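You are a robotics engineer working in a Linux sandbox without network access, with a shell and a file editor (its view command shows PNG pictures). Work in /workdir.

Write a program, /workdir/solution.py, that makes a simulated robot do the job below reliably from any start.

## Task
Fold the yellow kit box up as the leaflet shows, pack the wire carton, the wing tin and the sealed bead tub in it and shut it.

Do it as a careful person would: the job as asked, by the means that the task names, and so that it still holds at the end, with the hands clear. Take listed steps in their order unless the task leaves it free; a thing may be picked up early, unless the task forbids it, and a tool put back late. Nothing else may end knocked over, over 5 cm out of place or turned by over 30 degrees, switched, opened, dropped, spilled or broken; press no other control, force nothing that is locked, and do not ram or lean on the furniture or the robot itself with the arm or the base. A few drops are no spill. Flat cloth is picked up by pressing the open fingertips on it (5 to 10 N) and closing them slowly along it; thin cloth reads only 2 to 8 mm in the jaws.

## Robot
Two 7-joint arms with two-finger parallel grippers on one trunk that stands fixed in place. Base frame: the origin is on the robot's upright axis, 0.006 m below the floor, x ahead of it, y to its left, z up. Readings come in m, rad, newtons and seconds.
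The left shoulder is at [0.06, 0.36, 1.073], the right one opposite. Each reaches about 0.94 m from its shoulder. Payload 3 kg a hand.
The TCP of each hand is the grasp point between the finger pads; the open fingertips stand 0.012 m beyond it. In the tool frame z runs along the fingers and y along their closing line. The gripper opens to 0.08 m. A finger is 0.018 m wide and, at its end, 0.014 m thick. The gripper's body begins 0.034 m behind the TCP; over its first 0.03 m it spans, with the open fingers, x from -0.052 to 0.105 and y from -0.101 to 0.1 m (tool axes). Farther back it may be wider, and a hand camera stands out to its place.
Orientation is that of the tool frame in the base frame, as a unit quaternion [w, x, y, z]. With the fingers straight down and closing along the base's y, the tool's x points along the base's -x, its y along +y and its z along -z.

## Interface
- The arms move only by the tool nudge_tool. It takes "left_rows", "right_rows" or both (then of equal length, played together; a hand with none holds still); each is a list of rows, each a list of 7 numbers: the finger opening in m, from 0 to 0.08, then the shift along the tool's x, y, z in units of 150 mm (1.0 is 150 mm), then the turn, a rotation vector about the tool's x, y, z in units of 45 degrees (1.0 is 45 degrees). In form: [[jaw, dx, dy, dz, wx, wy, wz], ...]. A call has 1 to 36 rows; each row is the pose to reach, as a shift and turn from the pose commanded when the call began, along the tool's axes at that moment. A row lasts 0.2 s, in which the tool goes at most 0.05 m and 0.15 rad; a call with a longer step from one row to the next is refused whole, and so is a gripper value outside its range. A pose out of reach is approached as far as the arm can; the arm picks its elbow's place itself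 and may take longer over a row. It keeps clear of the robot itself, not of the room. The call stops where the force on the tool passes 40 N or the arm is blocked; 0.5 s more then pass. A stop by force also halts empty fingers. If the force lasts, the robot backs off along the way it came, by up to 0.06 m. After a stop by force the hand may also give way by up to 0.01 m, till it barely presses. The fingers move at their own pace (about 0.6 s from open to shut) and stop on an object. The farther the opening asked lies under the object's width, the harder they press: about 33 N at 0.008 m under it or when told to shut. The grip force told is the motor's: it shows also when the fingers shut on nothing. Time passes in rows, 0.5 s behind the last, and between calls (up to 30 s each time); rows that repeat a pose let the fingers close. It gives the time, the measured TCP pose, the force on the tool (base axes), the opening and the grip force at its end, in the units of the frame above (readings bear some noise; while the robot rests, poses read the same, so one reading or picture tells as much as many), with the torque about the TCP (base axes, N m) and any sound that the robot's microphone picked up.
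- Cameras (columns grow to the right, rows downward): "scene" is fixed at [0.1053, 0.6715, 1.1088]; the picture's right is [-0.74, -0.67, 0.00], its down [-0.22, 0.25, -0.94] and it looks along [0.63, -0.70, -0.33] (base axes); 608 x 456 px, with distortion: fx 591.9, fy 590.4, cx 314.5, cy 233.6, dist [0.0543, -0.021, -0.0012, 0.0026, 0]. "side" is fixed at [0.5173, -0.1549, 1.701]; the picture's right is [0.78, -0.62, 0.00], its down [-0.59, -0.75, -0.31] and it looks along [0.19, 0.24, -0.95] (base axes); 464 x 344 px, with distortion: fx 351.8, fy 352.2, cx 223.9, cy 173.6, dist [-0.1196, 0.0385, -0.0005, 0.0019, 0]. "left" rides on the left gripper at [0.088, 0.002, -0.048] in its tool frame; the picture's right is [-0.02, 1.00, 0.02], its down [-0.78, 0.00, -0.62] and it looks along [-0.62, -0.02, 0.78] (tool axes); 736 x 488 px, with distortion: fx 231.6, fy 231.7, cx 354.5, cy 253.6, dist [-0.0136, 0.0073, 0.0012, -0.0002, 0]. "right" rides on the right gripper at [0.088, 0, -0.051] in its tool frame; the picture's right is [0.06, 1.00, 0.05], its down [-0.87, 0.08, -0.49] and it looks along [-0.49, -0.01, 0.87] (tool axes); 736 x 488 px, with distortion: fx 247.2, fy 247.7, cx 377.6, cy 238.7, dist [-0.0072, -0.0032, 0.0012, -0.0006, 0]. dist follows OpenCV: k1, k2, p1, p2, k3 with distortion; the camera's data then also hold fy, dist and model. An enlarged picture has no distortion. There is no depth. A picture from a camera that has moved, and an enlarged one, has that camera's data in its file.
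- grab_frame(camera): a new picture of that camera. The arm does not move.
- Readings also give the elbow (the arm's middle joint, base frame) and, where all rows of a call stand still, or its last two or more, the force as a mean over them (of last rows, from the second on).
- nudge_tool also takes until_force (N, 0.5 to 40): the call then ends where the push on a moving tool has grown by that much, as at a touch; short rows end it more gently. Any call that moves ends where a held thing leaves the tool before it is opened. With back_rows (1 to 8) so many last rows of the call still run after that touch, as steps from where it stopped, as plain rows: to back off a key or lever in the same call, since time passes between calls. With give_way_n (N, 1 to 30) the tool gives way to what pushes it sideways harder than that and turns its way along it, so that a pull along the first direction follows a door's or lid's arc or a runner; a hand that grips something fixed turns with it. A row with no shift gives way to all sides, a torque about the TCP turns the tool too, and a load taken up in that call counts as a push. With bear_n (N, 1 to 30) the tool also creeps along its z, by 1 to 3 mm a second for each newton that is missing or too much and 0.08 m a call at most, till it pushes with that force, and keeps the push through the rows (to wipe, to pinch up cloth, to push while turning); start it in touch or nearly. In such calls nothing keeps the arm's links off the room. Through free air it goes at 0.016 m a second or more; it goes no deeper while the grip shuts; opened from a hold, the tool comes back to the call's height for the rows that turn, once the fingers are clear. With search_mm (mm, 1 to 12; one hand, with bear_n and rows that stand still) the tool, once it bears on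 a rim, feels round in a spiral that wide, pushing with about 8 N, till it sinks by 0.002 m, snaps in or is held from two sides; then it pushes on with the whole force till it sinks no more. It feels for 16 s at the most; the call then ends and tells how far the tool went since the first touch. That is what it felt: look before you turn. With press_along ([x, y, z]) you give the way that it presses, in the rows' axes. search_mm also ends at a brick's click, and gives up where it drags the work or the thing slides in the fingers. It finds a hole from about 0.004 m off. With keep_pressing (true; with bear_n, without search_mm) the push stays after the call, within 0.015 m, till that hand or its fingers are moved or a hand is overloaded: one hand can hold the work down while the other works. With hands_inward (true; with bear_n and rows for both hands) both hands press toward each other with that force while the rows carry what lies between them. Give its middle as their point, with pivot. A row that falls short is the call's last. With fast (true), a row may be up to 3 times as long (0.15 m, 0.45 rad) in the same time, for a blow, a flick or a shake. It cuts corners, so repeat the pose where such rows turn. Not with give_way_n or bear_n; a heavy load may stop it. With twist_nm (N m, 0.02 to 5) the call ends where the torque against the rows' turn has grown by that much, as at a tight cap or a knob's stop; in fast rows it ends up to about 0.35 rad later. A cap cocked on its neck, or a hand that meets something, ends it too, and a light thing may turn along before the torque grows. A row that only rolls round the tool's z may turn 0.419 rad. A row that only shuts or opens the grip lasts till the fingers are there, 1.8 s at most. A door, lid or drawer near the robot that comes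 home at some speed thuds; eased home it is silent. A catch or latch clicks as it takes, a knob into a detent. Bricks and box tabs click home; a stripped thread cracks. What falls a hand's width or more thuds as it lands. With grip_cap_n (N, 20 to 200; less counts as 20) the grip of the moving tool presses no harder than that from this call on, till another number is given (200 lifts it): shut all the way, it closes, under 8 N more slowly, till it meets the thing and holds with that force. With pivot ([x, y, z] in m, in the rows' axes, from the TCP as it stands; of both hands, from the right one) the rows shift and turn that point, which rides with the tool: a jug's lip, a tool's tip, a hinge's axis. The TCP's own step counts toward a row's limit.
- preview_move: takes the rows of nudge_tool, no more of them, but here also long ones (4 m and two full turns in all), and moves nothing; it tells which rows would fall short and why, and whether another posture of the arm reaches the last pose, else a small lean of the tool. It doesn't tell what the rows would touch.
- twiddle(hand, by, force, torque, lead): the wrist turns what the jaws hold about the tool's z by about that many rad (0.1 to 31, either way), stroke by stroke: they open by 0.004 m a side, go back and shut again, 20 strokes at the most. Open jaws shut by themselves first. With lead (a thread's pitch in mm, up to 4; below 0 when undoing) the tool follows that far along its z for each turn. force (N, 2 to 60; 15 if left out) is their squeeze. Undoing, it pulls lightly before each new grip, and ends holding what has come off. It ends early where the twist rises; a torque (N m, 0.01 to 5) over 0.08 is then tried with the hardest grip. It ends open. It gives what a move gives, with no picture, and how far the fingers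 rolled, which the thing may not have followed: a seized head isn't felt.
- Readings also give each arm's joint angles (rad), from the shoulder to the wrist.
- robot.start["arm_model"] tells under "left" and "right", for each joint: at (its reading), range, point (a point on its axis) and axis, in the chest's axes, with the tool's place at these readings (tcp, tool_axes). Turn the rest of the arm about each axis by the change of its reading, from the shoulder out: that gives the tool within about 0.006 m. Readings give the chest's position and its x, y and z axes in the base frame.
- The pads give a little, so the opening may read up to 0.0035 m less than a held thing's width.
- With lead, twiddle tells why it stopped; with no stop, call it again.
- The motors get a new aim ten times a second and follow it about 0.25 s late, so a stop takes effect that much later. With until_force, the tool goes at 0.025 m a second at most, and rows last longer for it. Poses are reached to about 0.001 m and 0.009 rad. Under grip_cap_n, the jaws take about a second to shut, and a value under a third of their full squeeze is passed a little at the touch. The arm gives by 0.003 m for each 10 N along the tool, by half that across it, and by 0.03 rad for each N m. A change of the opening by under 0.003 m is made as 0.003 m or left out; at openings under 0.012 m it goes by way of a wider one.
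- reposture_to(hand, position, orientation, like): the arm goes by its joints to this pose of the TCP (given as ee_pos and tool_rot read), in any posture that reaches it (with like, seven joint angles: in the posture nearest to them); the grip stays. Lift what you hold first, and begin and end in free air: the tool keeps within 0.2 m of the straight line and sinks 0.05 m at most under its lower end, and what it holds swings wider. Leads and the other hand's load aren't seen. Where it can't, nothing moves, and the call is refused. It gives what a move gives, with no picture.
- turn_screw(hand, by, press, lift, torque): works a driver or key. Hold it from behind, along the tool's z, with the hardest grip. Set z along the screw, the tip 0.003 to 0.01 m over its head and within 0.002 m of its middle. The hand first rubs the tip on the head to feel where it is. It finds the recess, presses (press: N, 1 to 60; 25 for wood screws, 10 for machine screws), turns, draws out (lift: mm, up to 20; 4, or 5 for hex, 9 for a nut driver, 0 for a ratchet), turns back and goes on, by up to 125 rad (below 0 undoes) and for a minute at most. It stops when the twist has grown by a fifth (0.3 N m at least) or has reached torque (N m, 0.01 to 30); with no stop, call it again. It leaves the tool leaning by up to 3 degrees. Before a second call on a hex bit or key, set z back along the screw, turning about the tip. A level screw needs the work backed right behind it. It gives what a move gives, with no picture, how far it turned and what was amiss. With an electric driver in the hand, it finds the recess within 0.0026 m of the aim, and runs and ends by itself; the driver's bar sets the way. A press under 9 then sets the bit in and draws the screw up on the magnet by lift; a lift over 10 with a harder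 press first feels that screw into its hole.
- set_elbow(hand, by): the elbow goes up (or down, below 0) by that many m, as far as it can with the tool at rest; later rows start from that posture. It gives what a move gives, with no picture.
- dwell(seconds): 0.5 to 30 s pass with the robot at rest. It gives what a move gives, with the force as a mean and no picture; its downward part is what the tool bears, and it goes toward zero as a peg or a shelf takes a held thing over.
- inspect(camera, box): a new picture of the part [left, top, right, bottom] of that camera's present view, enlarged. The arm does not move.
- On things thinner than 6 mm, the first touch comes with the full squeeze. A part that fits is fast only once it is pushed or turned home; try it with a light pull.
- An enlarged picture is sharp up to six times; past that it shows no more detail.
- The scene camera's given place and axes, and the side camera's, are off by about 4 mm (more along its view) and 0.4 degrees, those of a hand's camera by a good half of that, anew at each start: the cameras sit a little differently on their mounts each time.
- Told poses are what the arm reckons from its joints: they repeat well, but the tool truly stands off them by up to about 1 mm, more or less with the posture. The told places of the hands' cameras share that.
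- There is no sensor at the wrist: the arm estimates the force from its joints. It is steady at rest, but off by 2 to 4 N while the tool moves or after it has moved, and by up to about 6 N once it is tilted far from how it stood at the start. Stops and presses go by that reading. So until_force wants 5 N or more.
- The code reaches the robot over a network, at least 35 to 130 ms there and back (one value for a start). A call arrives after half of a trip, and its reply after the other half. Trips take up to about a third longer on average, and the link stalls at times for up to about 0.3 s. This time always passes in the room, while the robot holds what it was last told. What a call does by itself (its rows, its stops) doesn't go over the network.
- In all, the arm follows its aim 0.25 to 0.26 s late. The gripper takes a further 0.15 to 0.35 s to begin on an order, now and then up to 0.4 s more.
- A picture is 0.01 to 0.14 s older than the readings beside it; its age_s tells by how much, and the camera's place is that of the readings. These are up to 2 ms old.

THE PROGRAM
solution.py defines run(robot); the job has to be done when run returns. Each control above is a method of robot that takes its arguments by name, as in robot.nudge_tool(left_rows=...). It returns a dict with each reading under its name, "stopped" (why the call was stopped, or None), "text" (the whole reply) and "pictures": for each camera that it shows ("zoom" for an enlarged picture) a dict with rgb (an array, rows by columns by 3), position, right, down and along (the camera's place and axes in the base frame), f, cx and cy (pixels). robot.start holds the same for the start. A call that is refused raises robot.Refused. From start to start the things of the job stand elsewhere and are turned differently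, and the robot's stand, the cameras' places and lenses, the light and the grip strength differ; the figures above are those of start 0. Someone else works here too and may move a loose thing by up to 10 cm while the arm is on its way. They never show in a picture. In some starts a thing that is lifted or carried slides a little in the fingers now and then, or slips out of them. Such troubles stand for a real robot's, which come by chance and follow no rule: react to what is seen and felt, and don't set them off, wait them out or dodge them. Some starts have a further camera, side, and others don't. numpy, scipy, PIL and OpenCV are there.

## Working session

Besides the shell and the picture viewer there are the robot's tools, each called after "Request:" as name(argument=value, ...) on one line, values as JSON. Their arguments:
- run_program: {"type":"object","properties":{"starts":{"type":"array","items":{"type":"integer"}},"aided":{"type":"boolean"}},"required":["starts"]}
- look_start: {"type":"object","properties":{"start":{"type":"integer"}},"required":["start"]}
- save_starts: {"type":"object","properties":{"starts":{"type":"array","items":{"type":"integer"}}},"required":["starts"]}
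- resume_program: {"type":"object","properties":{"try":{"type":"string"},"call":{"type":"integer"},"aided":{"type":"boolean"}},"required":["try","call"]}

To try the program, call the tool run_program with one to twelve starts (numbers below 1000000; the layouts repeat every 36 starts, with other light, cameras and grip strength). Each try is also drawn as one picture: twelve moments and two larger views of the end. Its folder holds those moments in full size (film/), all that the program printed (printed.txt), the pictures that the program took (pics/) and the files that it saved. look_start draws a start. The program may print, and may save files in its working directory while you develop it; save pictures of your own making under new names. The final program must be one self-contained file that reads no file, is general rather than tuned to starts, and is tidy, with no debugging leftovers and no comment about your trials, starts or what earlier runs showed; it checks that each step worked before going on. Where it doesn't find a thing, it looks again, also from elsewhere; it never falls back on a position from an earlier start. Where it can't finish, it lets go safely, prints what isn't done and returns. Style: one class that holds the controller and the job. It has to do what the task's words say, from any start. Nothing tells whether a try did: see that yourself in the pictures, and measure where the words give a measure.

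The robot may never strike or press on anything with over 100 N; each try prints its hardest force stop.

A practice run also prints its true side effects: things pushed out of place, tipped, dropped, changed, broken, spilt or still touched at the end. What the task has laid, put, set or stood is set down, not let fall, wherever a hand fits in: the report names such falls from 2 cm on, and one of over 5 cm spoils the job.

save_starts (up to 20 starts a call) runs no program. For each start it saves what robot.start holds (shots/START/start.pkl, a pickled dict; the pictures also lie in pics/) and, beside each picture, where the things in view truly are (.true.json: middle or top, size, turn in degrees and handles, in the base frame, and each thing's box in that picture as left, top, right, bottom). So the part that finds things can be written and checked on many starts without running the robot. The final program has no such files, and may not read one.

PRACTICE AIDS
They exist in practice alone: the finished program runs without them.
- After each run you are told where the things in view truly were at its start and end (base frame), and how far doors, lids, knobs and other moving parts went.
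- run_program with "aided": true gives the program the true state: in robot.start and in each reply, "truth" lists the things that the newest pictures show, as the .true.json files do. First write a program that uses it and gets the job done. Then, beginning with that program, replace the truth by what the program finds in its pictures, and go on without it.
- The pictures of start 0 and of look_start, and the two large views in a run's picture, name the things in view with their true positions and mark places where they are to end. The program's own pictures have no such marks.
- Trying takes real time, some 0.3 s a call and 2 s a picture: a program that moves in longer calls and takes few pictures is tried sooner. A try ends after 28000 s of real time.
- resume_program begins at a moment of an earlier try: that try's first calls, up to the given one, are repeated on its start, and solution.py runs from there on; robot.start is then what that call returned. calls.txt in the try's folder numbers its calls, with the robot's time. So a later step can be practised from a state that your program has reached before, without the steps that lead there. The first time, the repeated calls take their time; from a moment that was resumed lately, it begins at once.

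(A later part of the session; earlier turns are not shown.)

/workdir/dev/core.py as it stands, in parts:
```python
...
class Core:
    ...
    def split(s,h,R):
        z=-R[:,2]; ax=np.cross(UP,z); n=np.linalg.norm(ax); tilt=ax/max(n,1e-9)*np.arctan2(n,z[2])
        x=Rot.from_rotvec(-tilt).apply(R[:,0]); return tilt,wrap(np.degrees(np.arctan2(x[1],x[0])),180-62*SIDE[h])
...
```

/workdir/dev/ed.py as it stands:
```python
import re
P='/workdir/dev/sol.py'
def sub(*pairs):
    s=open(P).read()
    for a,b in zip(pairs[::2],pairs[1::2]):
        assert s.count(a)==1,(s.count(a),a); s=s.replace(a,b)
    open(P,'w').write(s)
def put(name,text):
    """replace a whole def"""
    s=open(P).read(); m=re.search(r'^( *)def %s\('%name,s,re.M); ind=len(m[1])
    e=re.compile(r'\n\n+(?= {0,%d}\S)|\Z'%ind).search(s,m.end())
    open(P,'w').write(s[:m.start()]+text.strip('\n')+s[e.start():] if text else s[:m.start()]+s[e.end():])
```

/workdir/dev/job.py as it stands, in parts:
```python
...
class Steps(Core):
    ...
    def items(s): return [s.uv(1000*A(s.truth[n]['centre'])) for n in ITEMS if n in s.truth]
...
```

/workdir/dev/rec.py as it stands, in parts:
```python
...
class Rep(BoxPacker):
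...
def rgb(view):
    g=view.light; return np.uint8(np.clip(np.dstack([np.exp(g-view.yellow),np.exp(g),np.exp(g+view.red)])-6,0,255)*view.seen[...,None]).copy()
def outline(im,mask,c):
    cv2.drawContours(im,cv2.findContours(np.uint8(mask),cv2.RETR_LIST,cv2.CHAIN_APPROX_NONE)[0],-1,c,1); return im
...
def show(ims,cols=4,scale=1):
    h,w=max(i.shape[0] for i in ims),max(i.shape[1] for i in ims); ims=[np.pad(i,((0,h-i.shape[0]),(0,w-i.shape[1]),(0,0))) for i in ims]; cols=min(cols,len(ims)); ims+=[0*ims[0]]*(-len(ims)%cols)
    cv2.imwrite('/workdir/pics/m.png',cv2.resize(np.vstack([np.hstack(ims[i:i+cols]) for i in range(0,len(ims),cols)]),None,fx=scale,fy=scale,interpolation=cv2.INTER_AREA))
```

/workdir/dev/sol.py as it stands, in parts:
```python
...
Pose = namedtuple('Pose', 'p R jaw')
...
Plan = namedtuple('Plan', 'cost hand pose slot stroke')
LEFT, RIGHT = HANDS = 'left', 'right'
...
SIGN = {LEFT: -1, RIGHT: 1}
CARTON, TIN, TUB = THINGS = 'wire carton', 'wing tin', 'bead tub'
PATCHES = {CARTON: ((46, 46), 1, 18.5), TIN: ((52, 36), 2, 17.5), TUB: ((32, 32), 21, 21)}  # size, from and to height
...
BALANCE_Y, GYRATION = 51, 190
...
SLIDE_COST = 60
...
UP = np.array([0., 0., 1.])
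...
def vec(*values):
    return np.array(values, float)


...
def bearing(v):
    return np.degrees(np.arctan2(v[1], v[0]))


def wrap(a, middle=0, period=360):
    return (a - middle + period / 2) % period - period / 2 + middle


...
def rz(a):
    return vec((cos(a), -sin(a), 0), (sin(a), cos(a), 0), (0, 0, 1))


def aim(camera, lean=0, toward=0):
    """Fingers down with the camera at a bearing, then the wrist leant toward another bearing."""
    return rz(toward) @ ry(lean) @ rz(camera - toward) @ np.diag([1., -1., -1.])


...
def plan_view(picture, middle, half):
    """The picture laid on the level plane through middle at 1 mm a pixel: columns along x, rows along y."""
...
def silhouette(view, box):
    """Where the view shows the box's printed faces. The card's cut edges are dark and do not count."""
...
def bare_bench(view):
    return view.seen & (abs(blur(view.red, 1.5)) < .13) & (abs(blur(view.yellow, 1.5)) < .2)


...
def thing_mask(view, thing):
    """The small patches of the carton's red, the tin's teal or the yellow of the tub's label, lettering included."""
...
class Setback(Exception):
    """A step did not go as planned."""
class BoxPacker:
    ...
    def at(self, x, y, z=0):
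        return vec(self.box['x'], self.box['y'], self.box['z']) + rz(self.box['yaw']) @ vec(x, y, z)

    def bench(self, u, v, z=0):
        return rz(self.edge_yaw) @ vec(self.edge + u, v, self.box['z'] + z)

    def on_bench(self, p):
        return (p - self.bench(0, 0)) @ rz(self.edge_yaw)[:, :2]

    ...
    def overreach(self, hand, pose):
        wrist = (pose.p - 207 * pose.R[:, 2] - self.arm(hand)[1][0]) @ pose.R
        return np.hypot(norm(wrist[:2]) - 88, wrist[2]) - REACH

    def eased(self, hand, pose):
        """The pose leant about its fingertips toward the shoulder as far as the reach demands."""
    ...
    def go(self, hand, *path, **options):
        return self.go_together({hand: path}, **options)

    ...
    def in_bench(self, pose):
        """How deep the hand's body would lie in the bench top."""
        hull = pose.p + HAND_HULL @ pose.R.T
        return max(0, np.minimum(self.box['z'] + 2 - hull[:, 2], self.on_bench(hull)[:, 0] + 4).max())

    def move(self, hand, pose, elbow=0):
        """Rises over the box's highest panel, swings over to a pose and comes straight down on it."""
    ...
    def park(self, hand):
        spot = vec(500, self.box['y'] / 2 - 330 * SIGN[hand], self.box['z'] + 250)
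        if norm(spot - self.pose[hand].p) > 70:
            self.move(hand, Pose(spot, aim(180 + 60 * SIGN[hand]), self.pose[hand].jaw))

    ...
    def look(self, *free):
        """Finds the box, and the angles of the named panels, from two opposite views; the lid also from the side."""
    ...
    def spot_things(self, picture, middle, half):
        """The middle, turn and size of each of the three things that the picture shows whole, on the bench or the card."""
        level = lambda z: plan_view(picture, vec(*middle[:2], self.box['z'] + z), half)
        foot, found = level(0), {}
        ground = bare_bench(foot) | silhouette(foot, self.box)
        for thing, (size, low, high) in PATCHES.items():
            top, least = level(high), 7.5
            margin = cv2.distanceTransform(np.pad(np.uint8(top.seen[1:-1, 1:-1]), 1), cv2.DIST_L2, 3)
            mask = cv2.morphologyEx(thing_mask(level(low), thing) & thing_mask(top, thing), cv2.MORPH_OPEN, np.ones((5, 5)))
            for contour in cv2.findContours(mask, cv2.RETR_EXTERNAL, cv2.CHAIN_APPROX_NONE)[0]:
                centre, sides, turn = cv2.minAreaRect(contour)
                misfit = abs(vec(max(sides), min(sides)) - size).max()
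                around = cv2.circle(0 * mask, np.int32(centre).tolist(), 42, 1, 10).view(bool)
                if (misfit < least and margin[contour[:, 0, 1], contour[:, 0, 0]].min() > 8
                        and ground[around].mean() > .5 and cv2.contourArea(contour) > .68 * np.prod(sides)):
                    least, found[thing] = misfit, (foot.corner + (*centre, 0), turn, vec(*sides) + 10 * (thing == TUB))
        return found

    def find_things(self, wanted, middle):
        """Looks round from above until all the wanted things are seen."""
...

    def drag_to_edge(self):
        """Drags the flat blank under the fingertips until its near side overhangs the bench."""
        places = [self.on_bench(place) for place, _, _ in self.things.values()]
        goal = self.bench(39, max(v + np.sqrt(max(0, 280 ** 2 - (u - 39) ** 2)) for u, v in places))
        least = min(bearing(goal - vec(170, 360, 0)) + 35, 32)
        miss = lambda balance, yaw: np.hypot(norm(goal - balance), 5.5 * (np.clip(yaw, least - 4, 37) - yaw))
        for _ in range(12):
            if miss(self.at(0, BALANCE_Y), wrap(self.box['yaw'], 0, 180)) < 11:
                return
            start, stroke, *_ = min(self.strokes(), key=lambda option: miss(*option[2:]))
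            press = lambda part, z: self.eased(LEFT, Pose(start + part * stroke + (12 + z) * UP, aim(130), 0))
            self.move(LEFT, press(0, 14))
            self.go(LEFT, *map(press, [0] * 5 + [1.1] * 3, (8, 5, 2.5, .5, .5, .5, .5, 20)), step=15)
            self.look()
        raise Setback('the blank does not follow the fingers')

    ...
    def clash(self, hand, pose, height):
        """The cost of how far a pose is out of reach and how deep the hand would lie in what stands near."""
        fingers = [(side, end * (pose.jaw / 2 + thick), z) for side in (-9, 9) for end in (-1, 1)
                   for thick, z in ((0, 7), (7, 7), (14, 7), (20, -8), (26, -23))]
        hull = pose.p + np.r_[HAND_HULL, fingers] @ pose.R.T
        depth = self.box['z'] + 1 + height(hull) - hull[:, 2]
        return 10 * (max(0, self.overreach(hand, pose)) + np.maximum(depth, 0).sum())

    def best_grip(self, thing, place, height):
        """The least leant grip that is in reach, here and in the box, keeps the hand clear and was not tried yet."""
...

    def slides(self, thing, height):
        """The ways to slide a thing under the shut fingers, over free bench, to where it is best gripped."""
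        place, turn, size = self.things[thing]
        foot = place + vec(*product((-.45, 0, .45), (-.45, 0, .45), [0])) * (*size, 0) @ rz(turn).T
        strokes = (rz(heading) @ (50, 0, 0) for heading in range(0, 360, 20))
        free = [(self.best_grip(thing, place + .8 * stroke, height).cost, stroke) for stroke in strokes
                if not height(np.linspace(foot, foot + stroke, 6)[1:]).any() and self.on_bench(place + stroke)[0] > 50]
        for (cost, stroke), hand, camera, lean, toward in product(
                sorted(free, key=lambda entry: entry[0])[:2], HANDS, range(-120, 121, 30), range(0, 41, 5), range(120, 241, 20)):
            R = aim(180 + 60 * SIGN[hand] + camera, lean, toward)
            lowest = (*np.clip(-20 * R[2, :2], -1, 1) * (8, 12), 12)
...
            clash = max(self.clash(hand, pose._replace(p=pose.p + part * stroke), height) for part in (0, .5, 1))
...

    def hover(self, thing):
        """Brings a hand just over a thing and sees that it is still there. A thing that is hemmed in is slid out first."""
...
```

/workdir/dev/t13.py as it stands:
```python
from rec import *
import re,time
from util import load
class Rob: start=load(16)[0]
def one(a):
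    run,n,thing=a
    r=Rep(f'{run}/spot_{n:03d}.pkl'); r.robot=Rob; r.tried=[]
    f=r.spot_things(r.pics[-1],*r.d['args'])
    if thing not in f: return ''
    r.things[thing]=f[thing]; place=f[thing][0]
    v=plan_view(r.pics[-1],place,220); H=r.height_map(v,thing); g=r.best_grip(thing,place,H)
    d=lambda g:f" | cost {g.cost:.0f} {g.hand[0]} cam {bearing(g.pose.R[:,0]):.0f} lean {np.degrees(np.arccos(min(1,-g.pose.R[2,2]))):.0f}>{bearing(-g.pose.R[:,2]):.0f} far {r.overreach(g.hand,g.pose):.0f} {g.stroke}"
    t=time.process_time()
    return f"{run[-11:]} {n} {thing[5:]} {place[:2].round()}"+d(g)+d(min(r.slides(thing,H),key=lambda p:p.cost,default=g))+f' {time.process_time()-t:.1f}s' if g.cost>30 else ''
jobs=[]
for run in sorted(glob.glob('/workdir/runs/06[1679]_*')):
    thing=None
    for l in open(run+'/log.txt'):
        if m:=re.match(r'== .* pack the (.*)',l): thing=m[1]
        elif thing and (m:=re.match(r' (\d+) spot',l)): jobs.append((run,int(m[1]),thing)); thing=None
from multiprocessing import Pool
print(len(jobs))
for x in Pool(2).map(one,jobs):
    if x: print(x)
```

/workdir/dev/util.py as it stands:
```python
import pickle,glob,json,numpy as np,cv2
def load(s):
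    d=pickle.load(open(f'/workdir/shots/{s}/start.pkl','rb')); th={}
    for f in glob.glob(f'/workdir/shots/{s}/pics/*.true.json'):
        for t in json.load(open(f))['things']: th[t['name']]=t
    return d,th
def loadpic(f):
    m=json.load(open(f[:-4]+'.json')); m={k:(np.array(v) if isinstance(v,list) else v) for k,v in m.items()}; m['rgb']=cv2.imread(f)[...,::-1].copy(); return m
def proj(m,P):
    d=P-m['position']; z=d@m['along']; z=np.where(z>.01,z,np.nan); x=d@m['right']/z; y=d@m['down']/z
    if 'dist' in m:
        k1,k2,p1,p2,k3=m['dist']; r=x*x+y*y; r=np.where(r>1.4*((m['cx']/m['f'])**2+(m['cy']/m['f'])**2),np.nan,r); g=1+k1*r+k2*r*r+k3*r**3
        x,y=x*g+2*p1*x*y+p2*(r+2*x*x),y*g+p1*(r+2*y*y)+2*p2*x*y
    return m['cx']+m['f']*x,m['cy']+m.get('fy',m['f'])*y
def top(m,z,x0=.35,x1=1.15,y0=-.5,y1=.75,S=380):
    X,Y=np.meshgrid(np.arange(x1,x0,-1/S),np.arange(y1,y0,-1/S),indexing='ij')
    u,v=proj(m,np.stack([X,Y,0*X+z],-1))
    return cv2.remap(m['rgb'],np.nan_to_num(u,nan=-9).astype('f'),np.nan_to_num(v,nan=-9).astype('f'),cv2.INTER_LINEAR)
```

```bash
cd /workdir && dev/L '071_start15' | tail -30; dev/F 071_start15 411 420 q | cut -c1-200;  dev/F 071_start15 411 420; python3 - <<'E'
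import pickle,glob
for f in sorted(glob.glob('/workdir/runs/071_start15/spot_*.pkl')):
    d=pickle.load(open(f,'rb')); o=d['items']['wing tin']; print(f[-7:-4],o['centre'],o['yaw'],o['tilt'])
E
```

```text
# 071_start15
== 400 t=807 pack the wing tin
 404 spot tin [-0.4 -2.1] -0 [ 2. -1.]
 414 spot tin [-3.1 -0. ] 0 [-3. -2.]
 SETBACK 415 ['pack:885', 'hover:869'] the hand would hit the bench
 427 look 615,123,66 err -1.2 0.7 -0.0 ba=40/39
 431 spot tin [-0.3 -1.8] -0 [ 2. -1.]
 441 spot tin [-3.1 -0.3] -1 [-3. -3.]
 SETBACK 442 ['pack:885', 'hover:869'] the hand would hit the bench
 454 look 615,123,66 err -1.2 1.2 -0.0 ba=40/39
 458 spot tin [-0.2 -1.9] -0 [ 2. -1.]
 468 spot tin [-4.8 -0.3] -0 [-4. -3.]
 SETBACK 469 ['pack:885', 'hover:869'] the hand would hit the bench
 481 look 615,123,66 err -1.2 0.7 -0.0 ba=40/39
END 487 t=941
  x=616 y=122 z=734 ya=66 fl=46 to=81 rbe=95 lbe=92 ba=39 le=90 ri=89 in=98 lfe=90 fr=89
411 ('left', [-0.03, -0.19, -0.04, 2.53, -0.0, 0.8, -1.11], [500.0, 391.0, 984.0], [0.0, -1.5, -0.3])
412 ('left', [0.46, 0.95, 0.02, 1.18, 0.38, 0.36, 0.16], [835.0, -36.0, 949.0], [0.1, 2.5, -0.9])
413 ('left', [0.44, 1.2, 0.08, 1.04, 0.38, 0.24, 0.1], [836.0, -36.0, 824.0], [-0.6, 1.6, 0.7])
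414
415 ('left', [0.44, 1.32, 0.1, 0.94, 0.37, 0.22, 0.09], [835.0, -36.0, 780.0], [0.6, 1.2, 0.1])
416 ('right', [0.24, -0.17, -0.04, 2.51, -0.01, 0.8, -0.84], [500.0, -269.0, 984.0], [0.8, 0.7, -0.9])
417 ('right', [0.24, -0.26, -0.04, 2.44, -0.01, 0.96, -0.84], [500.0, -269.0, 1039.0], [0.7, 0.5, -2.1])
418 ('left', [0.44, 1.32, 0.1, 0.94, 0.37, 0.22, 0.09], [835.0, -36.0, 780.0], [0.6, 1.0, -0.4])
419 ('left', [0.38, 1.07, 0.15, 1.31, 0.47, 0.11, -0.04], [807.0, -14.0, 822.0], [0.9, 1.0, 0.2])
420 ('left', [0.43, 0.82, 0.06, 1.41, 0.44, 0.26, 0.07], [808.0, -13.0, 948.0], [0.9, 1.2, 0.8])
411 pack:885 hover l F2 o0.0 e0  
412 pack:885 hover l F3 o0.0  
413 pack:885 hover l F2 o0.0 e1  
414 pack:885 hover   
415 pack:885 hover l F1 o0.0 e0  
416 let_go:381 release r F1 o79.9 e0  
417 let_go:381 release r F2 o79.9 e1  
418 let_go:381 release l F1 o36.0 e0  
419 let_go:381 release l F1 o36.0 e1  
420 let_go:384 park l F2 o36.0 e1  
404 [0.835, -0.024, 0.743] 77.0 0
414 [0.835, -0.024, 0.743] 77.0 0
431 [0.835, -0.024, 0.743] 77.0 0
441 [0.835, -0.024, 0.743] 77.0 0
458 [0.835, -0.024, 0.743] 77.0 0
468 [0.835, -0.024, 0.743] 77.0 0
```

```bash
cd /workdir/dev && python3 - <<'E'
from ed import *
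sub("""        depth = self.box['z'] + 1 + height(hull) - hull[:, 2]
        return 10 * (max(0, self.overreach(hand, pose)) + np.maximum(depth, 0).sum())
""","""        depth, far = self.box['z'] + 1 + height(hull) - hull[:, 2], max(0, self.overreach(hand, pose))
        return 10 * np.maximum(depth, 0).sum() + (5 + far) * far + 1000 * self.in_bench(pose)
""")
put('slides','''
    def slides(self, thing, height):
        """The ways to slide a thing under the shut fingers, over free bench, to where it is best gripped."""
        place, turn, size = self.things[thing]
        foot = place + vec(*product((-.45, 0, .45), (-.45, 0, .45), [0])) * (*size, 0) @ rz(turn).T
        strokes = (rz(heading) @ (50, 0, 0) for heading in range(0, 360, 20))
        free = [(self.best_grip(thing, place + .8 * stroke, height).cost, stroke) for stroke in strokes
                if not height(np.linspace(foot, foot + stroke, 6)[1:]).any() and self.on_bench(place + stroke)[0] > 50]
        ways = product(HANDS, range(-135, 136, 15), range(0, 41, 5), range(130, 221, 10))
        for (cost, stroke), (hand, camera, lean, toward) in product(sorted(free, key=lambda entry: entry[0])[:1], ways):
            R = aim(180 + 60 * SIGN[hand] + camera, lean, toward)
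            lowest = (*np.clip(-20 * R[2, :2], -1, 1) * (8, 12), 12)
            pose = Pose(place - stroke / 10 + 13 * UP - R @ lowest, R, 0)
            clash = max(self.clash(hand, pose._replace(p=pose.p + part * stroke), height) for part in (0, .5, 1))
            yield Plan(SLIDE_COST + cost + clash + lean / 2 + abs(camera) / 60 + 10 * (hand == LEFT), hand, pose, None, stroke)
''')
E
python3 t13.py; ./B state=069_start15:400 stop=wings
```

```text
62
/061_start8 403 tub [ 902. -153.] | cost 195 r cam -0 lean 28>180 far 11 None | cost 135 r cam -53 lean 40>180 far 4 [-50.   0.   0.] 2.1s
067_start13 381 tin [632. -85.] | cost 68 l cam 71 lean 16>-140 far -63 None | cost 61 r cam -120 lean 0>-180 far -145 [-25.   43.3   0. ] 1.0s
/067_start4 397 tin [862. -99.] | cost 211 r cam -153 lean 24>-153 far -5 None | cost 82 r cam -166 lean 25>-160 far 0 [-50.   0.   0.] 1.4s
/067_start5 417 tub [ 807. -103.] | cost 37 r cam -60 lean 20>120 far 2 None | cost 67 r cam -120 lean 10>140 far -2 [-38.3  32.1   0. ] 2.1s
069_start15 404 tin [835. -26.] | cost 1128 r cam 167 lean 28>167 far 3 None | cost 123 r cam 21 lean 40>170 far -18 [-8.7 49.2  0. ] 1.2s
069_start17 443 carton [831. -68.] | cost 139 r cam -174 lean 16>155 far 8 None | cost 75 r cam -148 lean 20>180 far -3 [-47.  -17.1   0. ] 1.3s
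069_start18 429 carton [ 824. -300.] | cost 41 r cam -105 lean 8>135 far -29 None | cost 67 r cam -120 lean 5>130 far -13 [-38.3  32.1   0. ] 1.1s
```

Request:
resume_program(try="069_start15", call=400, aided=true)

```text
start 15: the program ran to its end; ended at 899 s after 64 calls; force stops 0; side effects: none; picture: runs/072_start15/film.png
truly, at the start (base frame, m): yellow kit box middle [0.709, 0.189, 0.735], turned 10.0 degrees; wire carton middle [0.742, -0.027, 0.743], turned -109.0 degrees; yellow kit box inside top [0.709, 0.191, 0.737], turned 10.0 degrees; wing tin middle [0.835, -0.024, 0.743], turned 77.0 degrees; sealed bead tub middle [0.622, -0.038, 0.744], turned -22.0 degrees; round punch middle [0.626, -0.12, 0.765], turned -86.0 degrees; round punch middle [0.675, -0.116, 0.765], turned -86.0 degrees; yellow kit box left lid wing middle [0.589, 0.357, 0.735], turned to 0.0 degrees (shut 90.0, open 0.0); round punch middle [0.723, -0.113, 0.765], turned -86.0 degrees; yellow kit box left back ear middle [0.596, 0.264, 0.735], turned to 0.0 degrees (shut 90.0, open 0.0); round punch middle [0.771, -0.109, 0.765], turned -86.0 degrees; punch stand middle [0.747, -0.111, 0.742], turned -86.0 degrees; guide plate middle [0.652, -0.339, 0.741], turned -89.0 degrees; yellow kit box left side middle [0.612, 0.172, 0.735], turned to -0.0 degrees (shut 90.0, open 0.0); cutter die middle [0.751, -0.286, 0.758], turned -80.0 degrees; yellow kit box lid middle [0.677, 0.37, 0.735], turned to 0.0 degrees (shut 90.0, open 0.0)
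truly, at the end (base frame, m): yellow kit box middle [0.617, 0.122, 0.735], turned 66.0 degrees; wire carton middle [0.595, 0.153, 0.746], turned -24.0 degrees; yellow kit box inside top [0.615, 0.123, 0.737], turned 66.0 degrees; wing tin middle [0.6, 0.08, 0.746], turned 156.0 degrees; sealed bead tub middle [0.648, 0.133, 0.747], turned -166.0 degrees; yellow kit box lid flap middle [0.424, 0.208, 0.866], turned to 45.9 degrees (shut 90.0, open 0.0); yellow kit box lid middle [0.472, 0.186, 0.806], turned to 0.1 degrees (shut 90.0, open 0.0); yellow kit box right lid wing middle [0.506, 0.269, 0.808], turned to 0.2 degrees (shut 90.0, open 0.0); yellow kit box left lid wing middle [0.434, 0.106, 0.808], turned to 0.2 degrees (shut 90.0, open 0.0); yellow kit box wall top middle [0.679, 0.094, 0.781], turned to 80.6 degrees (shut 90.0, open 0.0); yellow kit box right back ear middle [0.578, 0.196, 0.758], turned to 95.3 degrees (shut 90.0, open 0.0); yellow kit box left back ear middle [0.535, 0.103, 0.758], turned to 92.2 degrees (shut 90.0, open 0.0); yellow kit box back wall middle [0.535, 0.158, 0.75], turned to 39.0 degrees (shut 90.0, open 0.0); yellow kit box right side middle [0.648, 0.192, 0.758], turned to 89.0 degrees (shut 90.0, open 0.0); yellow kit box left side middle [0.586, 0.052, 0.758], turned to 89.9 degrees (shut 90.0, open 0.0); yellow kit box inner wall middle [0.676, 0.096, 0.759], turned to 98.4 degrees (shut 90.0, open 0.0)
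truly, parts that move: yellow kit box left lid wing turns from 90 (shut) to 0 (open) degrees: 0 at the start, 0 to 0.2 on the way, 0.2 at the end; yellow kit box left back ear turns from 90 (shut) to 0 (open) degrees: 0 at the start, 0 to 92.2 on the way, 92.2 at the end; yellow kit box left side turns from 90 (shut) to 0 (open) degrees: -0 at the start, -0 to 89.9 on the way, 89.9 at the end; yellow kit box lid turns from 90 (shut) to 0 (open) degrees: 0 at the start, 0 to 0.1 on the way, 0.1 at the end; yellow kit box lid flap turns from 90 (shut) to 0 (open) degrees: 45.9 at the start, 45.9 to 45.9 on the way, 45.9 at the end; yellow kit box right lid wing turns from 90 (shut) to 0 (open) degrees: 0.2 at the start, 0.2 to 0.2 on the way, 0.2 at the end; yellow kit box wall top turns from 90 (shut) to 0 (open) degrees: 80.6 at the start, 80.6 to 80.6 on the way, 80.6 at the end; yellow kit box right back ear turns from 90 (shut) to 0 (open) degrees: 95.3 at the start, 95.3 to 95.3 on the way, 95.3 at the end
```

```bash
cd /workdir && cat > dev/I <<'E'
#!/usr/bin/env python3
"""I run thing: true places of a thing at each spot call"""
import pickle,glob,sys
last=None
for f in sorted(glob.glob(f'/workdir/runs/{sys.argv[1]}/[sl][po]o[tk]_*.pkl'),key=lambda f:f[-7:]):
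    d=pickle.load(open(f,'rb')); o=[v for k,v in d['items'].items() if k.endswith(sys.argv[2])]
    if o and (x:=(o[0]['centre'],o[0]['yaw'],o[0]['tilt']))!=last: print(f[-7:-4],*x); last=x
E
chmod +x dev/I; dev/L '072_start15' | tail -30; dev/F 072_start15 409 418 q | cut -c1-200; dev/I 072_start15 tin
```

```text
# 072_start15
== 400 t=807 pack the wing tin
 404 spot tin [-0.  -1.8] -0 [ 2. -1.]
 412 spot
 416 spot tin [-0.2 -1.5] -1 [ 2. -1.]
 424 spot
 ! 426 pack:885 hover r F3 o0.0 e5 touch
 432 spot tin [ 0.1 -1.9] -1 [ 2. -1.]
 442 spot tin [-0.5 -0.5] -1 [-2. -2.]
 ! 453 pack:902 go l F1 o55.9 g18 e10 touch
 462 look 615,123,66 err -2.2 0.7 -0.0 ba=40/39
END 462 t=898
  x=617 y=122 z=734 ya=66 fl=46 to=81 rbe=95 lbe=92 ba=39 le=90 ri=89 in=98 lfe=90 fr=89
409 ('right', [0.39, 0.97, 0.04, 0.97, -0.04, 0.9, -1.15], [831.0, -27.0, 949.0], [0.7, 1.3, -1.5])
410 ('right', [0.43, 0.85, -0.02, 1.28, -0.76, 0.53, -2.41], [836.0, -38.0, 949.0], [1.4, 2.7, -1.7])
411 ('right', [0.46, 1.09, -0.09, 1.17, -0.83, 0.42, -2.26], [837.0, -38.0, 823.0], [1.3, 3.2, -1.3])
412
413 ('right', [0.42, 0.86, 0.0, 1.27, -0.77, 0.54, -2.4], [836.0, -39.0, 949.0], [0.8, 2.8, -1.7])
414 ('right', [0.4, 0.93, 0.01, 0.97, -0.01, 0.93, -1.15], [832.0, -27.0, 984.0], [1.3, 1.7, -1.5])
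415 ('right', [0.4, 0.93, 0.02, 0.97, -0.01, 0.93, -1.16], [832.0, -27.0, 984.0], [1.7, 1.9, -1.0])
416
417 ('right', [0.4, 0.97, 0.02, 0.97, -0.02, 0.9, -1.16], [832.0, -27.0, 950.0], [1.0, 1.7, -1.1])
418 ('right', [0.4, 0.99, 0.02, 0.98, -0.02, 0.87, -1.16], [832.0, -27.0, 934.0], [0.7, 1.9, -0.8])
404 [0.835, -0.024, 0.743] 77.0 0
432 [0.828, 0.016, 0.743] 77.0 0
462 [0.6, 0.08, 0.746] 156.0 0
```

```bash
cd /workdir/dev && ./B state=069_start17:439 stop=wings
```

```text
(no output)
```

Request:
resume_program(try="069_start17", call=439, aided=true)

```text
start 17: the program ran to its end; ended at 964 s after 53 calls; force stops 0; side effects: none; picture: runs/073_start17/film.png
truly, at the start (base frame, m): yellow kit box middle [0.735, 0.202, 0.75], turned 12.0 degrees; wire carton middle [0.83, -0.07, 0.758], turned 96.0 degrees; yellow kit box inside top [0.735, 0.204, 0.751], turned 12.0 degrees; wing tin middle [0.7, -0.063, 0.757], turned -176.0 degrees; sealed bead tub middle [0.602, -0.049, 0.759], turned 102.0 degrees; yellow kit box left lid wing middle [0.609, 0.365, 0.75], turned to 0.0 degrees (shut 90.0, open 0.0); yellow kit box left back ear middle [0.619, 0.273, 0.75], turned to 0.0 degrees (shut 90.0, open 0.0); round punch middle [0.627, -0.194, 0.78], turned -87.0 degrees; round punch middle [0.675, -0.192, 0.78], turned -87.0 degrees; yellow kit box left side middle [0.639, 0.181, 0.75], turned to -0.0 degrees (shut 90.0, open 0.0); yellow kit box lid middle [0.696, 0.381, 0.75], turned to 0.0 degrees (shut 90.0, open 0.0); round punch middle [0.724, -0.189, 0.78], turned -87.0 degrees; yellow kit box back wall middle [0.715, 0.294, 0.75], turned to -0.0 degrees (shut 90.0, open 0.0); yellow kit box lid flap middle [0.678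, 0.464, 0.75], turned to 0.0 degrees (shut 90.0, open 0.0); round punch middle [0.772, -0.186, 0.78], turned -87.0 degrees; punch stand middle [0.748, -0.187, 0.757], turned -87.0 degrees
truly, at the end (base frame, m): yellow kit box middle [0.616, 0.092, 0.75], turned 66.0 degrees; wire carton middle [0.603, 0.057, 0.761], turned 66.0 degrees; yellow kit box inside top [0.614, 0.092, 0.751], turned 66.0 degrees; wing tin middle [0.599, 0.129, 0.76], turned 156.0 degrees; sealed bead tub middle [0.65, 0.103, 0.762], turned -102.0 degrees; yellow kit box lid flap middle [0.421, 0.179, 0.878], turned to 45.8 degrees (shut 90.0, open 0.0); yellow kit box lid middle [0.47, 0.157, 0.819], turned to -0.0 degrees (shut 90.0, open 0.0); yellow kit box left lid wing middle [0.432, 0.076, 0.821], turned to 0.1 degrees (shut 90.0, open 0.0); yellow kit box right lid wing middle [0.505, 0.239, 0.821], turned to 0.2 degrees (shut 90.0, open 0.0); yellow kit box wall top middle [0.678, 0.064, 0.796], turned to 82.3 degrees (shut 90.0, open 0.0); yellow kit box right back ear middle [0.577, 0.165, 0.773], turned to 95.5 degrees (shut 90.0, open 0.0); yellow kit box left back ear middle [0.534, 0.072, 0.773], turned to 93.9 degrees (shut 90.0, open 0.0); round punch middle [0.627, -0.194, 0.78], turned -87.0 degrees; yellow kit box back wall middle [0.534, 0.128, 0.764], turned to 38.2 degrees (shut 90.0, open 0.0); yellow kit box left side middle [0.585, 0.022, 0.773], turned to 89.7 degrees (shut 90.0, open 0.0); yellow kit box right side middle [0.647, 0.162, 0.773], turned to 89.2 degrees (shut 90.0, open 0.0)
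truly, parts that move: yellow kit box left lid wing turns from 90 (shut) to 0 (open) degrees: 0 at the start, 0 to 0.1 on the way, 0.1 at the end; yellow kit box left back ear turns from 90 (shut) to 0 (open) degrees: 0 at the start, 0 to 158.5 on the way, 93.9 at the end; yellow kit box left side turns from 90 (shut) to 0 (open) degrees: -0 at the start, -0 to 121.4 on the way, 89.7 at the end; yellow kit box lid turns from 90 (shut) to 0 (open) degrees: 0 at the start, -2.4 to 12 on the way, -0 at the end; yellow kit box back wall turns from 90 (shut) to 0 (open) degrees: -0 at the start, -1.4 to 39.9 on the way, 38.2 at the end; yellow kit box lid flap turns from 90 (shut) to 0 (open) degrees: 0 at the start, -2.8 to 50.6 on the way, 45.8 at the end; yellow kit box right side turns from 90 (shut) to 0 (open) degrees: -0 at the start, -0 to 134.3 on the way, 89.2 at the end; yellow kit box right back ear turns from 90 (shut) to 0 (open) degrees: 0 at the start, 0 to 161.8 on the way, 95.5 at the end
```

```bash
cd /workdir && dev/L '073_start17' | tail -30; dev/I 073_start17 carton; cd dev; ./B state=061_start8:399 stop=wings
```

```text
# 073_start17
== 439 t=890 pack the wire carton
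 443 spot carton [0.9 1.7] -1 [3. 3.]
 451 spot carton [2.4 1.1] -0 [2. 2.]
 ! 453 pack:885 hover r F2 o0.0 e6 touch
 459 spot
 462 spot carton [0.8 0.5] 0 [3. 3.]
 470 spot carton [0.5 1.6] -1 [2. 2.]
 490 look 614,91,66 err -1.5 -0.7 0.1 ba=40/38
END 490 t=962
  x=616 y=92 z=748 ya=66 fl=46 to=82 rbe=96 lbe=94 ba=38 le=90 ri=89 lfe=90 fr=89 in=97 rfe=90
443 [0.83, -0.07, 0.758] 96.0 0
459 [0.787, -0.085, 0.758] 96.0 0
490 [0.603, 0.057, 0.761] 66.0 0
```

Request:
resume_program(try="061_start8", call=399, aided=true)

```text
start 8: the program ran to its end; ended at 895 s after 51 calls; force stops 0; side effects: none; picture: runs/074_start8/film.png
truly, at the start (base frame, m): yellow kit box middle [0.691, 0.188, 0.747], turned 166.0 degrees; wire carton middle [0.778, -0.137, 0.755], turned 2.0 degrees; yellow kit box inside top [0.691, 0.187, 0.748], turned 166.0 degrees; wing tin middle [0.65, -0.162, 0.754], turned 170.0 degrees; sealed bead tub middle [0.904, -0.153, 0.755], turned -55.0 degrees; round punch middle [0.652, -0.276, 0.777], turned -88.0 degrees; yellow kit box right side middle [0.595, 0.213, 0.747], turned to -0.0 degrees (shut 90.0, open 0.0); yellow kit box right back ear middle [0.572, 0.122, 0.747], turned to 0.0 degrees (shut 90.0, open 0.0); round punch middle [0.701, -0.274, 0.777], turned -88.0 degrees; yellow kit box lid flap middle [0.626, -0.071, 0.747], turned to 0.0 degrees (shut 90.0, open 0.0); yellow kit box right front ear middle [0.619, 0.307, 0.747], turned to -0.0 degrees (shut 90.0, open 0.0); yellow kit box right lid wing middle [0.559, 0.03, 0.747], turned to 0.0 degrees (shut 90.0, open 0.0); yellow kit box back wall middle [0.668, 0.097, 0.747], turned to -0.0 degrees (shut 90.0, open 0.0); round punch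 middle [0.749, -0.272, 0.777], turned -88.0 degrees; yellow kit box front wall middle [0.714, 0.28, 0.747], turned to -0.0 degrees (shut 90.0, open 0.0); yellow kit box lid middle [0.646, 0.011, 0.747], turned to -0.0 degrees (shut 90.0, open 0.0)
truly, at the end (base frame, m): yellow kit box middle [0.647, 0.023, 0.747], turned 66.0 degrees; wire carton middle [0.626, 0.055, 0.758], turned -23.0 degrees; yellow kit box inside top [0.646, 0.024, 0.748], turned 66.0 degrees; wing tin middle [0.671, 0.033, 0.757], turned -113.0 degrees; sealed bead tub middle [0.634, -0.009, 0.758], turned -139.0 degrees; yellow kit box lid flap middle [0.451, 0.111, 0.873], turned to 45.7 degrees (shut 90.0, open 0.0); yellow kit box lid middle [0.501, 0.089, 0.814], turned to 2.4 degrees (shut 90.0, open 0.0); yellow kit box right lid wing middle [0.535, 0.171, 0.816], turned to 0.1 degrees (shut 90.0, open 0.0); yellow kit box left lid wing middle [0.462, 0.008, 0.816], turned to 0.3 degrees (shut 90.0, open 0.0); yellow kit box wall top middle [0.71, -0.005, 0.792], turned to 81.5 degrees (shut 90.0, open 0.0); yellow kit box right back ear middle [0.608, 0.097, 0.77], turned to 94.7 degrees (shut 90.0, open 0.0); yellow kit box left back ear middle [0.566, 0.004, 0.769], turned to 93.4 degrees (shut 90.0, open 0.0); yellow kit box back wall middle [0.565, 0.06, 0.76], turned to 35.6 degrees (shut 90.0, open 0.0); round punch middle [0.652, -0.276, 0.777], turned -88.0 degrees; yellow kit box left side middle [0.616, -0.047, 0.769], turned to 90.1 degrees (shut 90.0, open 0.0); yellow kit box right side middle [0.679, 0.093, 0.769], turned to 89.0 degrees (shut 90.0, open 0.0)
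truly, parts that move: yellow kit box right side turns from 90 (shut) to 0 (open) degrees: -0 at the start, -0 to 134.1 on the way, 89 at the end; yellow kit box right back ear turns from 90 (shut) to 0 (open) degrees: 0 at the start, 0 to 160.8 on the way, 94.7 at the end; yellow kit box lid flap turns from 90 (shut) to 0 (open) degrees: 0 at the start, -2.1 to 50.8 on the way, 45.7 at the end; yellow kit box right front ear turns from 90 (shut) to 0 (open) degrees: -0 at the start, -0 to 158 on the way, 89.6 at the end; yellow kit box right lid wing turns from 90 (shut) to 0 (open) degrees: 0 at the start, 0 to 0.1 on the way, 0.1 at the end; yellow kit box back wall turns from 90 (shut) to 0 (open) degrees: -0 at the start, -1.8 to 37.5 on the way, 35.6 at the end; yellow kit box front wall turns from 90 (shut) to 0 (open) degrees: -0 at the start, -0.1 to 91.2 on the way, 89.4 at the end; yellow kit box lid turns from 90 (shut) to 0 (open) degrees: -0 at the start, -0.7 to 14.9 on the way, 2.4 at the end
```

```bash
cd /workdir && dev/L '074_start8' | tail -30; dev/I 074_start8 tub
```

```text
# 074_start8
== 399 t=817 pack the bead tub
 403 spot tub [-1.5  0.1] -35 [1. 1.]
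 411 spot tub [ 1.7 -1.8] 42 [-6.  2.]
 ! 413 pack:885 hover r F3 o0.0 e5 touch
 419 spot tub [ 3.  -0.4] -35 [-9. -1.]
 427 spot tub [-2.5 -0.4] -35 [1. 2.]
 448 look 645,24,66 err -2.3 0.6 0.0 ba=40/36
END 448 t=894
  x=647 y=23 z=745 ya=66 fl=46 to=82 rbe=95 lbe=93 ba=36 le=90 ri=89 lfe=90 fr=89 in=98 rfe=90
403 [0.904, -0.153, 0.755] -55.0 0
419 [0.861, -0.151, 0.755] -55.0 0
448 [0.634, -0.009, 0.758] -139.0 0
```

```bash
cd /workdir/dev && cat > v3.py <<'E'
from rec import *
ims=[]
for a in sys.argv[1:]:
    run,n,t=a.split(':'); thing=[x for x in THINGS if x.endswith(t)][0]
    r=Rep(f'/workdir/runs/{run}/spot_{int(n):03d}.pkl'); middle,half=r.d['args']; half=min(half,130)
    size,low,high=PATCHES[thing]
    level=lambda z: plan_view(r.pics[-1], vec(*middle[:2], r.box['z'] + z), half)
    top=level(high); foot=level(0)
    mask=cv2.morphologyEx(thing_mask(level(low), thing) & thing_mask(top, thing), cv2.MORPH_OPEN, np.ones((5, 5)))
    ground = bare_bench(foot) | silhouette(foot, r.box)
    for c in cv2.findContours(mask, cv2.RETR_EXTERNAL, cv2.CHAIN_APPROX_NONE)[0]:
        centre,sides,turn=cv2.minAreaRect(c); around = cv2.circle(0 * mask, np.int32(centre).tolist(), 42, 1, 10).view(bool)
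        if min(sides)>10: print(a,vec(*centre),vec(*sides),ground[around].mean().round(2),round(cv2.contourArea(c)/np.prod(sides),2))
    ims+=[outline(rgb(top),mask,(0,255,0))]
show(ims,4,1.6)
E
python3 v3.py 073_start17:459:carton 074_start8:419:tub 072_start15:412:tin
```

```text
073_start17:459:carton [ 96.5 114.5] [49. 33.] 0.91 0.56
074_start8:419:tub [ 91.5 131.5] [33. 25.] 1.0 0.82
072_start15:412:tin [100.  103.1] [57.  38.8] 0.84 0.63
```

View /workdir/pics/m.png

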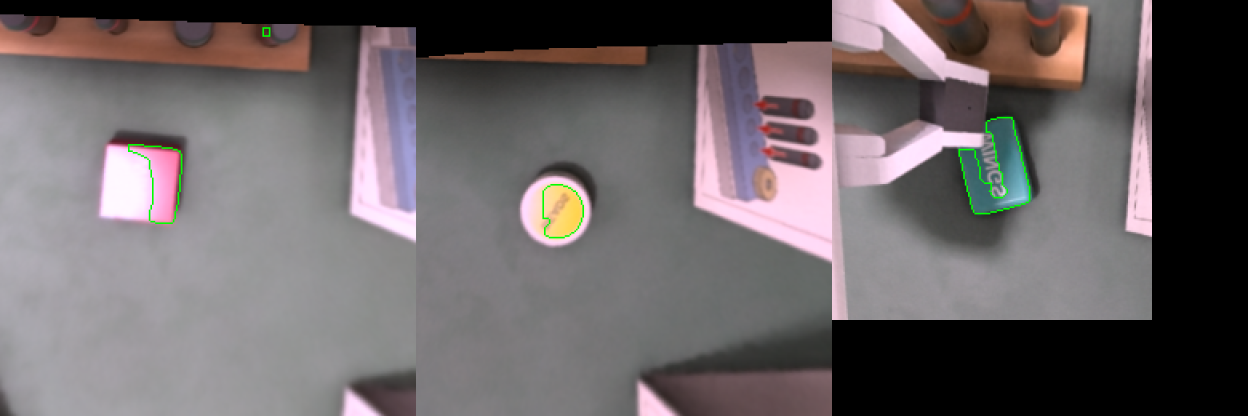

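```bash
cd /workdir/dev && python3 - <<'E'
from ed import *
sub("""                    least, found[thing] = misfit, (foot.corner + (*centre, 0), turn, vec(*sides) + 10 * (thing == TUB))
""","""                    sides = np.maximum(sides, sorted(size, reverse=sides[0] > sides[1]))  # glare may eat into a patch
                    least, found[thing] = misfit, (foot.corner + (*centre, 0), turn, sides + 10 * (thing == TUB))
""")
put('drag_to_edge','''
    def off_edge(self, balance, yaw):
        """How far the blank would be from overhanging the edge, in reach and with room to turn clear of the things."""
        places = [self.on_bench(place) for place, _, _ in self.things.values()]
        goal = self.bench(39, max(v + np.sqrt(max(0, 280 ** 2 - (u - 39) ** 2)) for u, v in places))
        yaw, least = wrap(yaw, 0, 180), min(bearing(goal - vec(170, 360, 0)) + 31, 28)
        return np.hypot(norm(goal - balance), 5.5 * (np.clip(yaw, least, 37) - yaw))

    def drag_to_edge(self):
        """Drags the flat blank under the fingertips until its near side overhangs the bench."""
        for _ in range(12):
            if self.off_edge(self.at(0, BALANCE_Y), self.box['yaw']) < 11:
                self.find_things(THINGS, np.mean([place for place, _, _ in self.things.values()], 0))
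                if self.off_edge(self.at(0, BALANCE_Y), self.box['yaw']) < 16:
                    return
            start, stroke, *_ = min(self.strokes(), key=lambda option: self.off_edge(*option[2:]))
            press = lambda part, z: self.eased(LEFT, Pose(start + part * stroke + (12 + z) * UP, aim(130), 0))
            self.park(RIGHT)
            self.move(LEFT, press(0, 14))
            self.go(LEFT, *map(press, [0] * 5 + [1.1] * 3, (8, 5, 2.5, .5, .5, .5, .5, 20)), step=15)
            self.look()
        raise Setback('the blank does not follow the fingers')
''')
E
./B; cp sol.py sol_075.py
```

```text
(no output)
```

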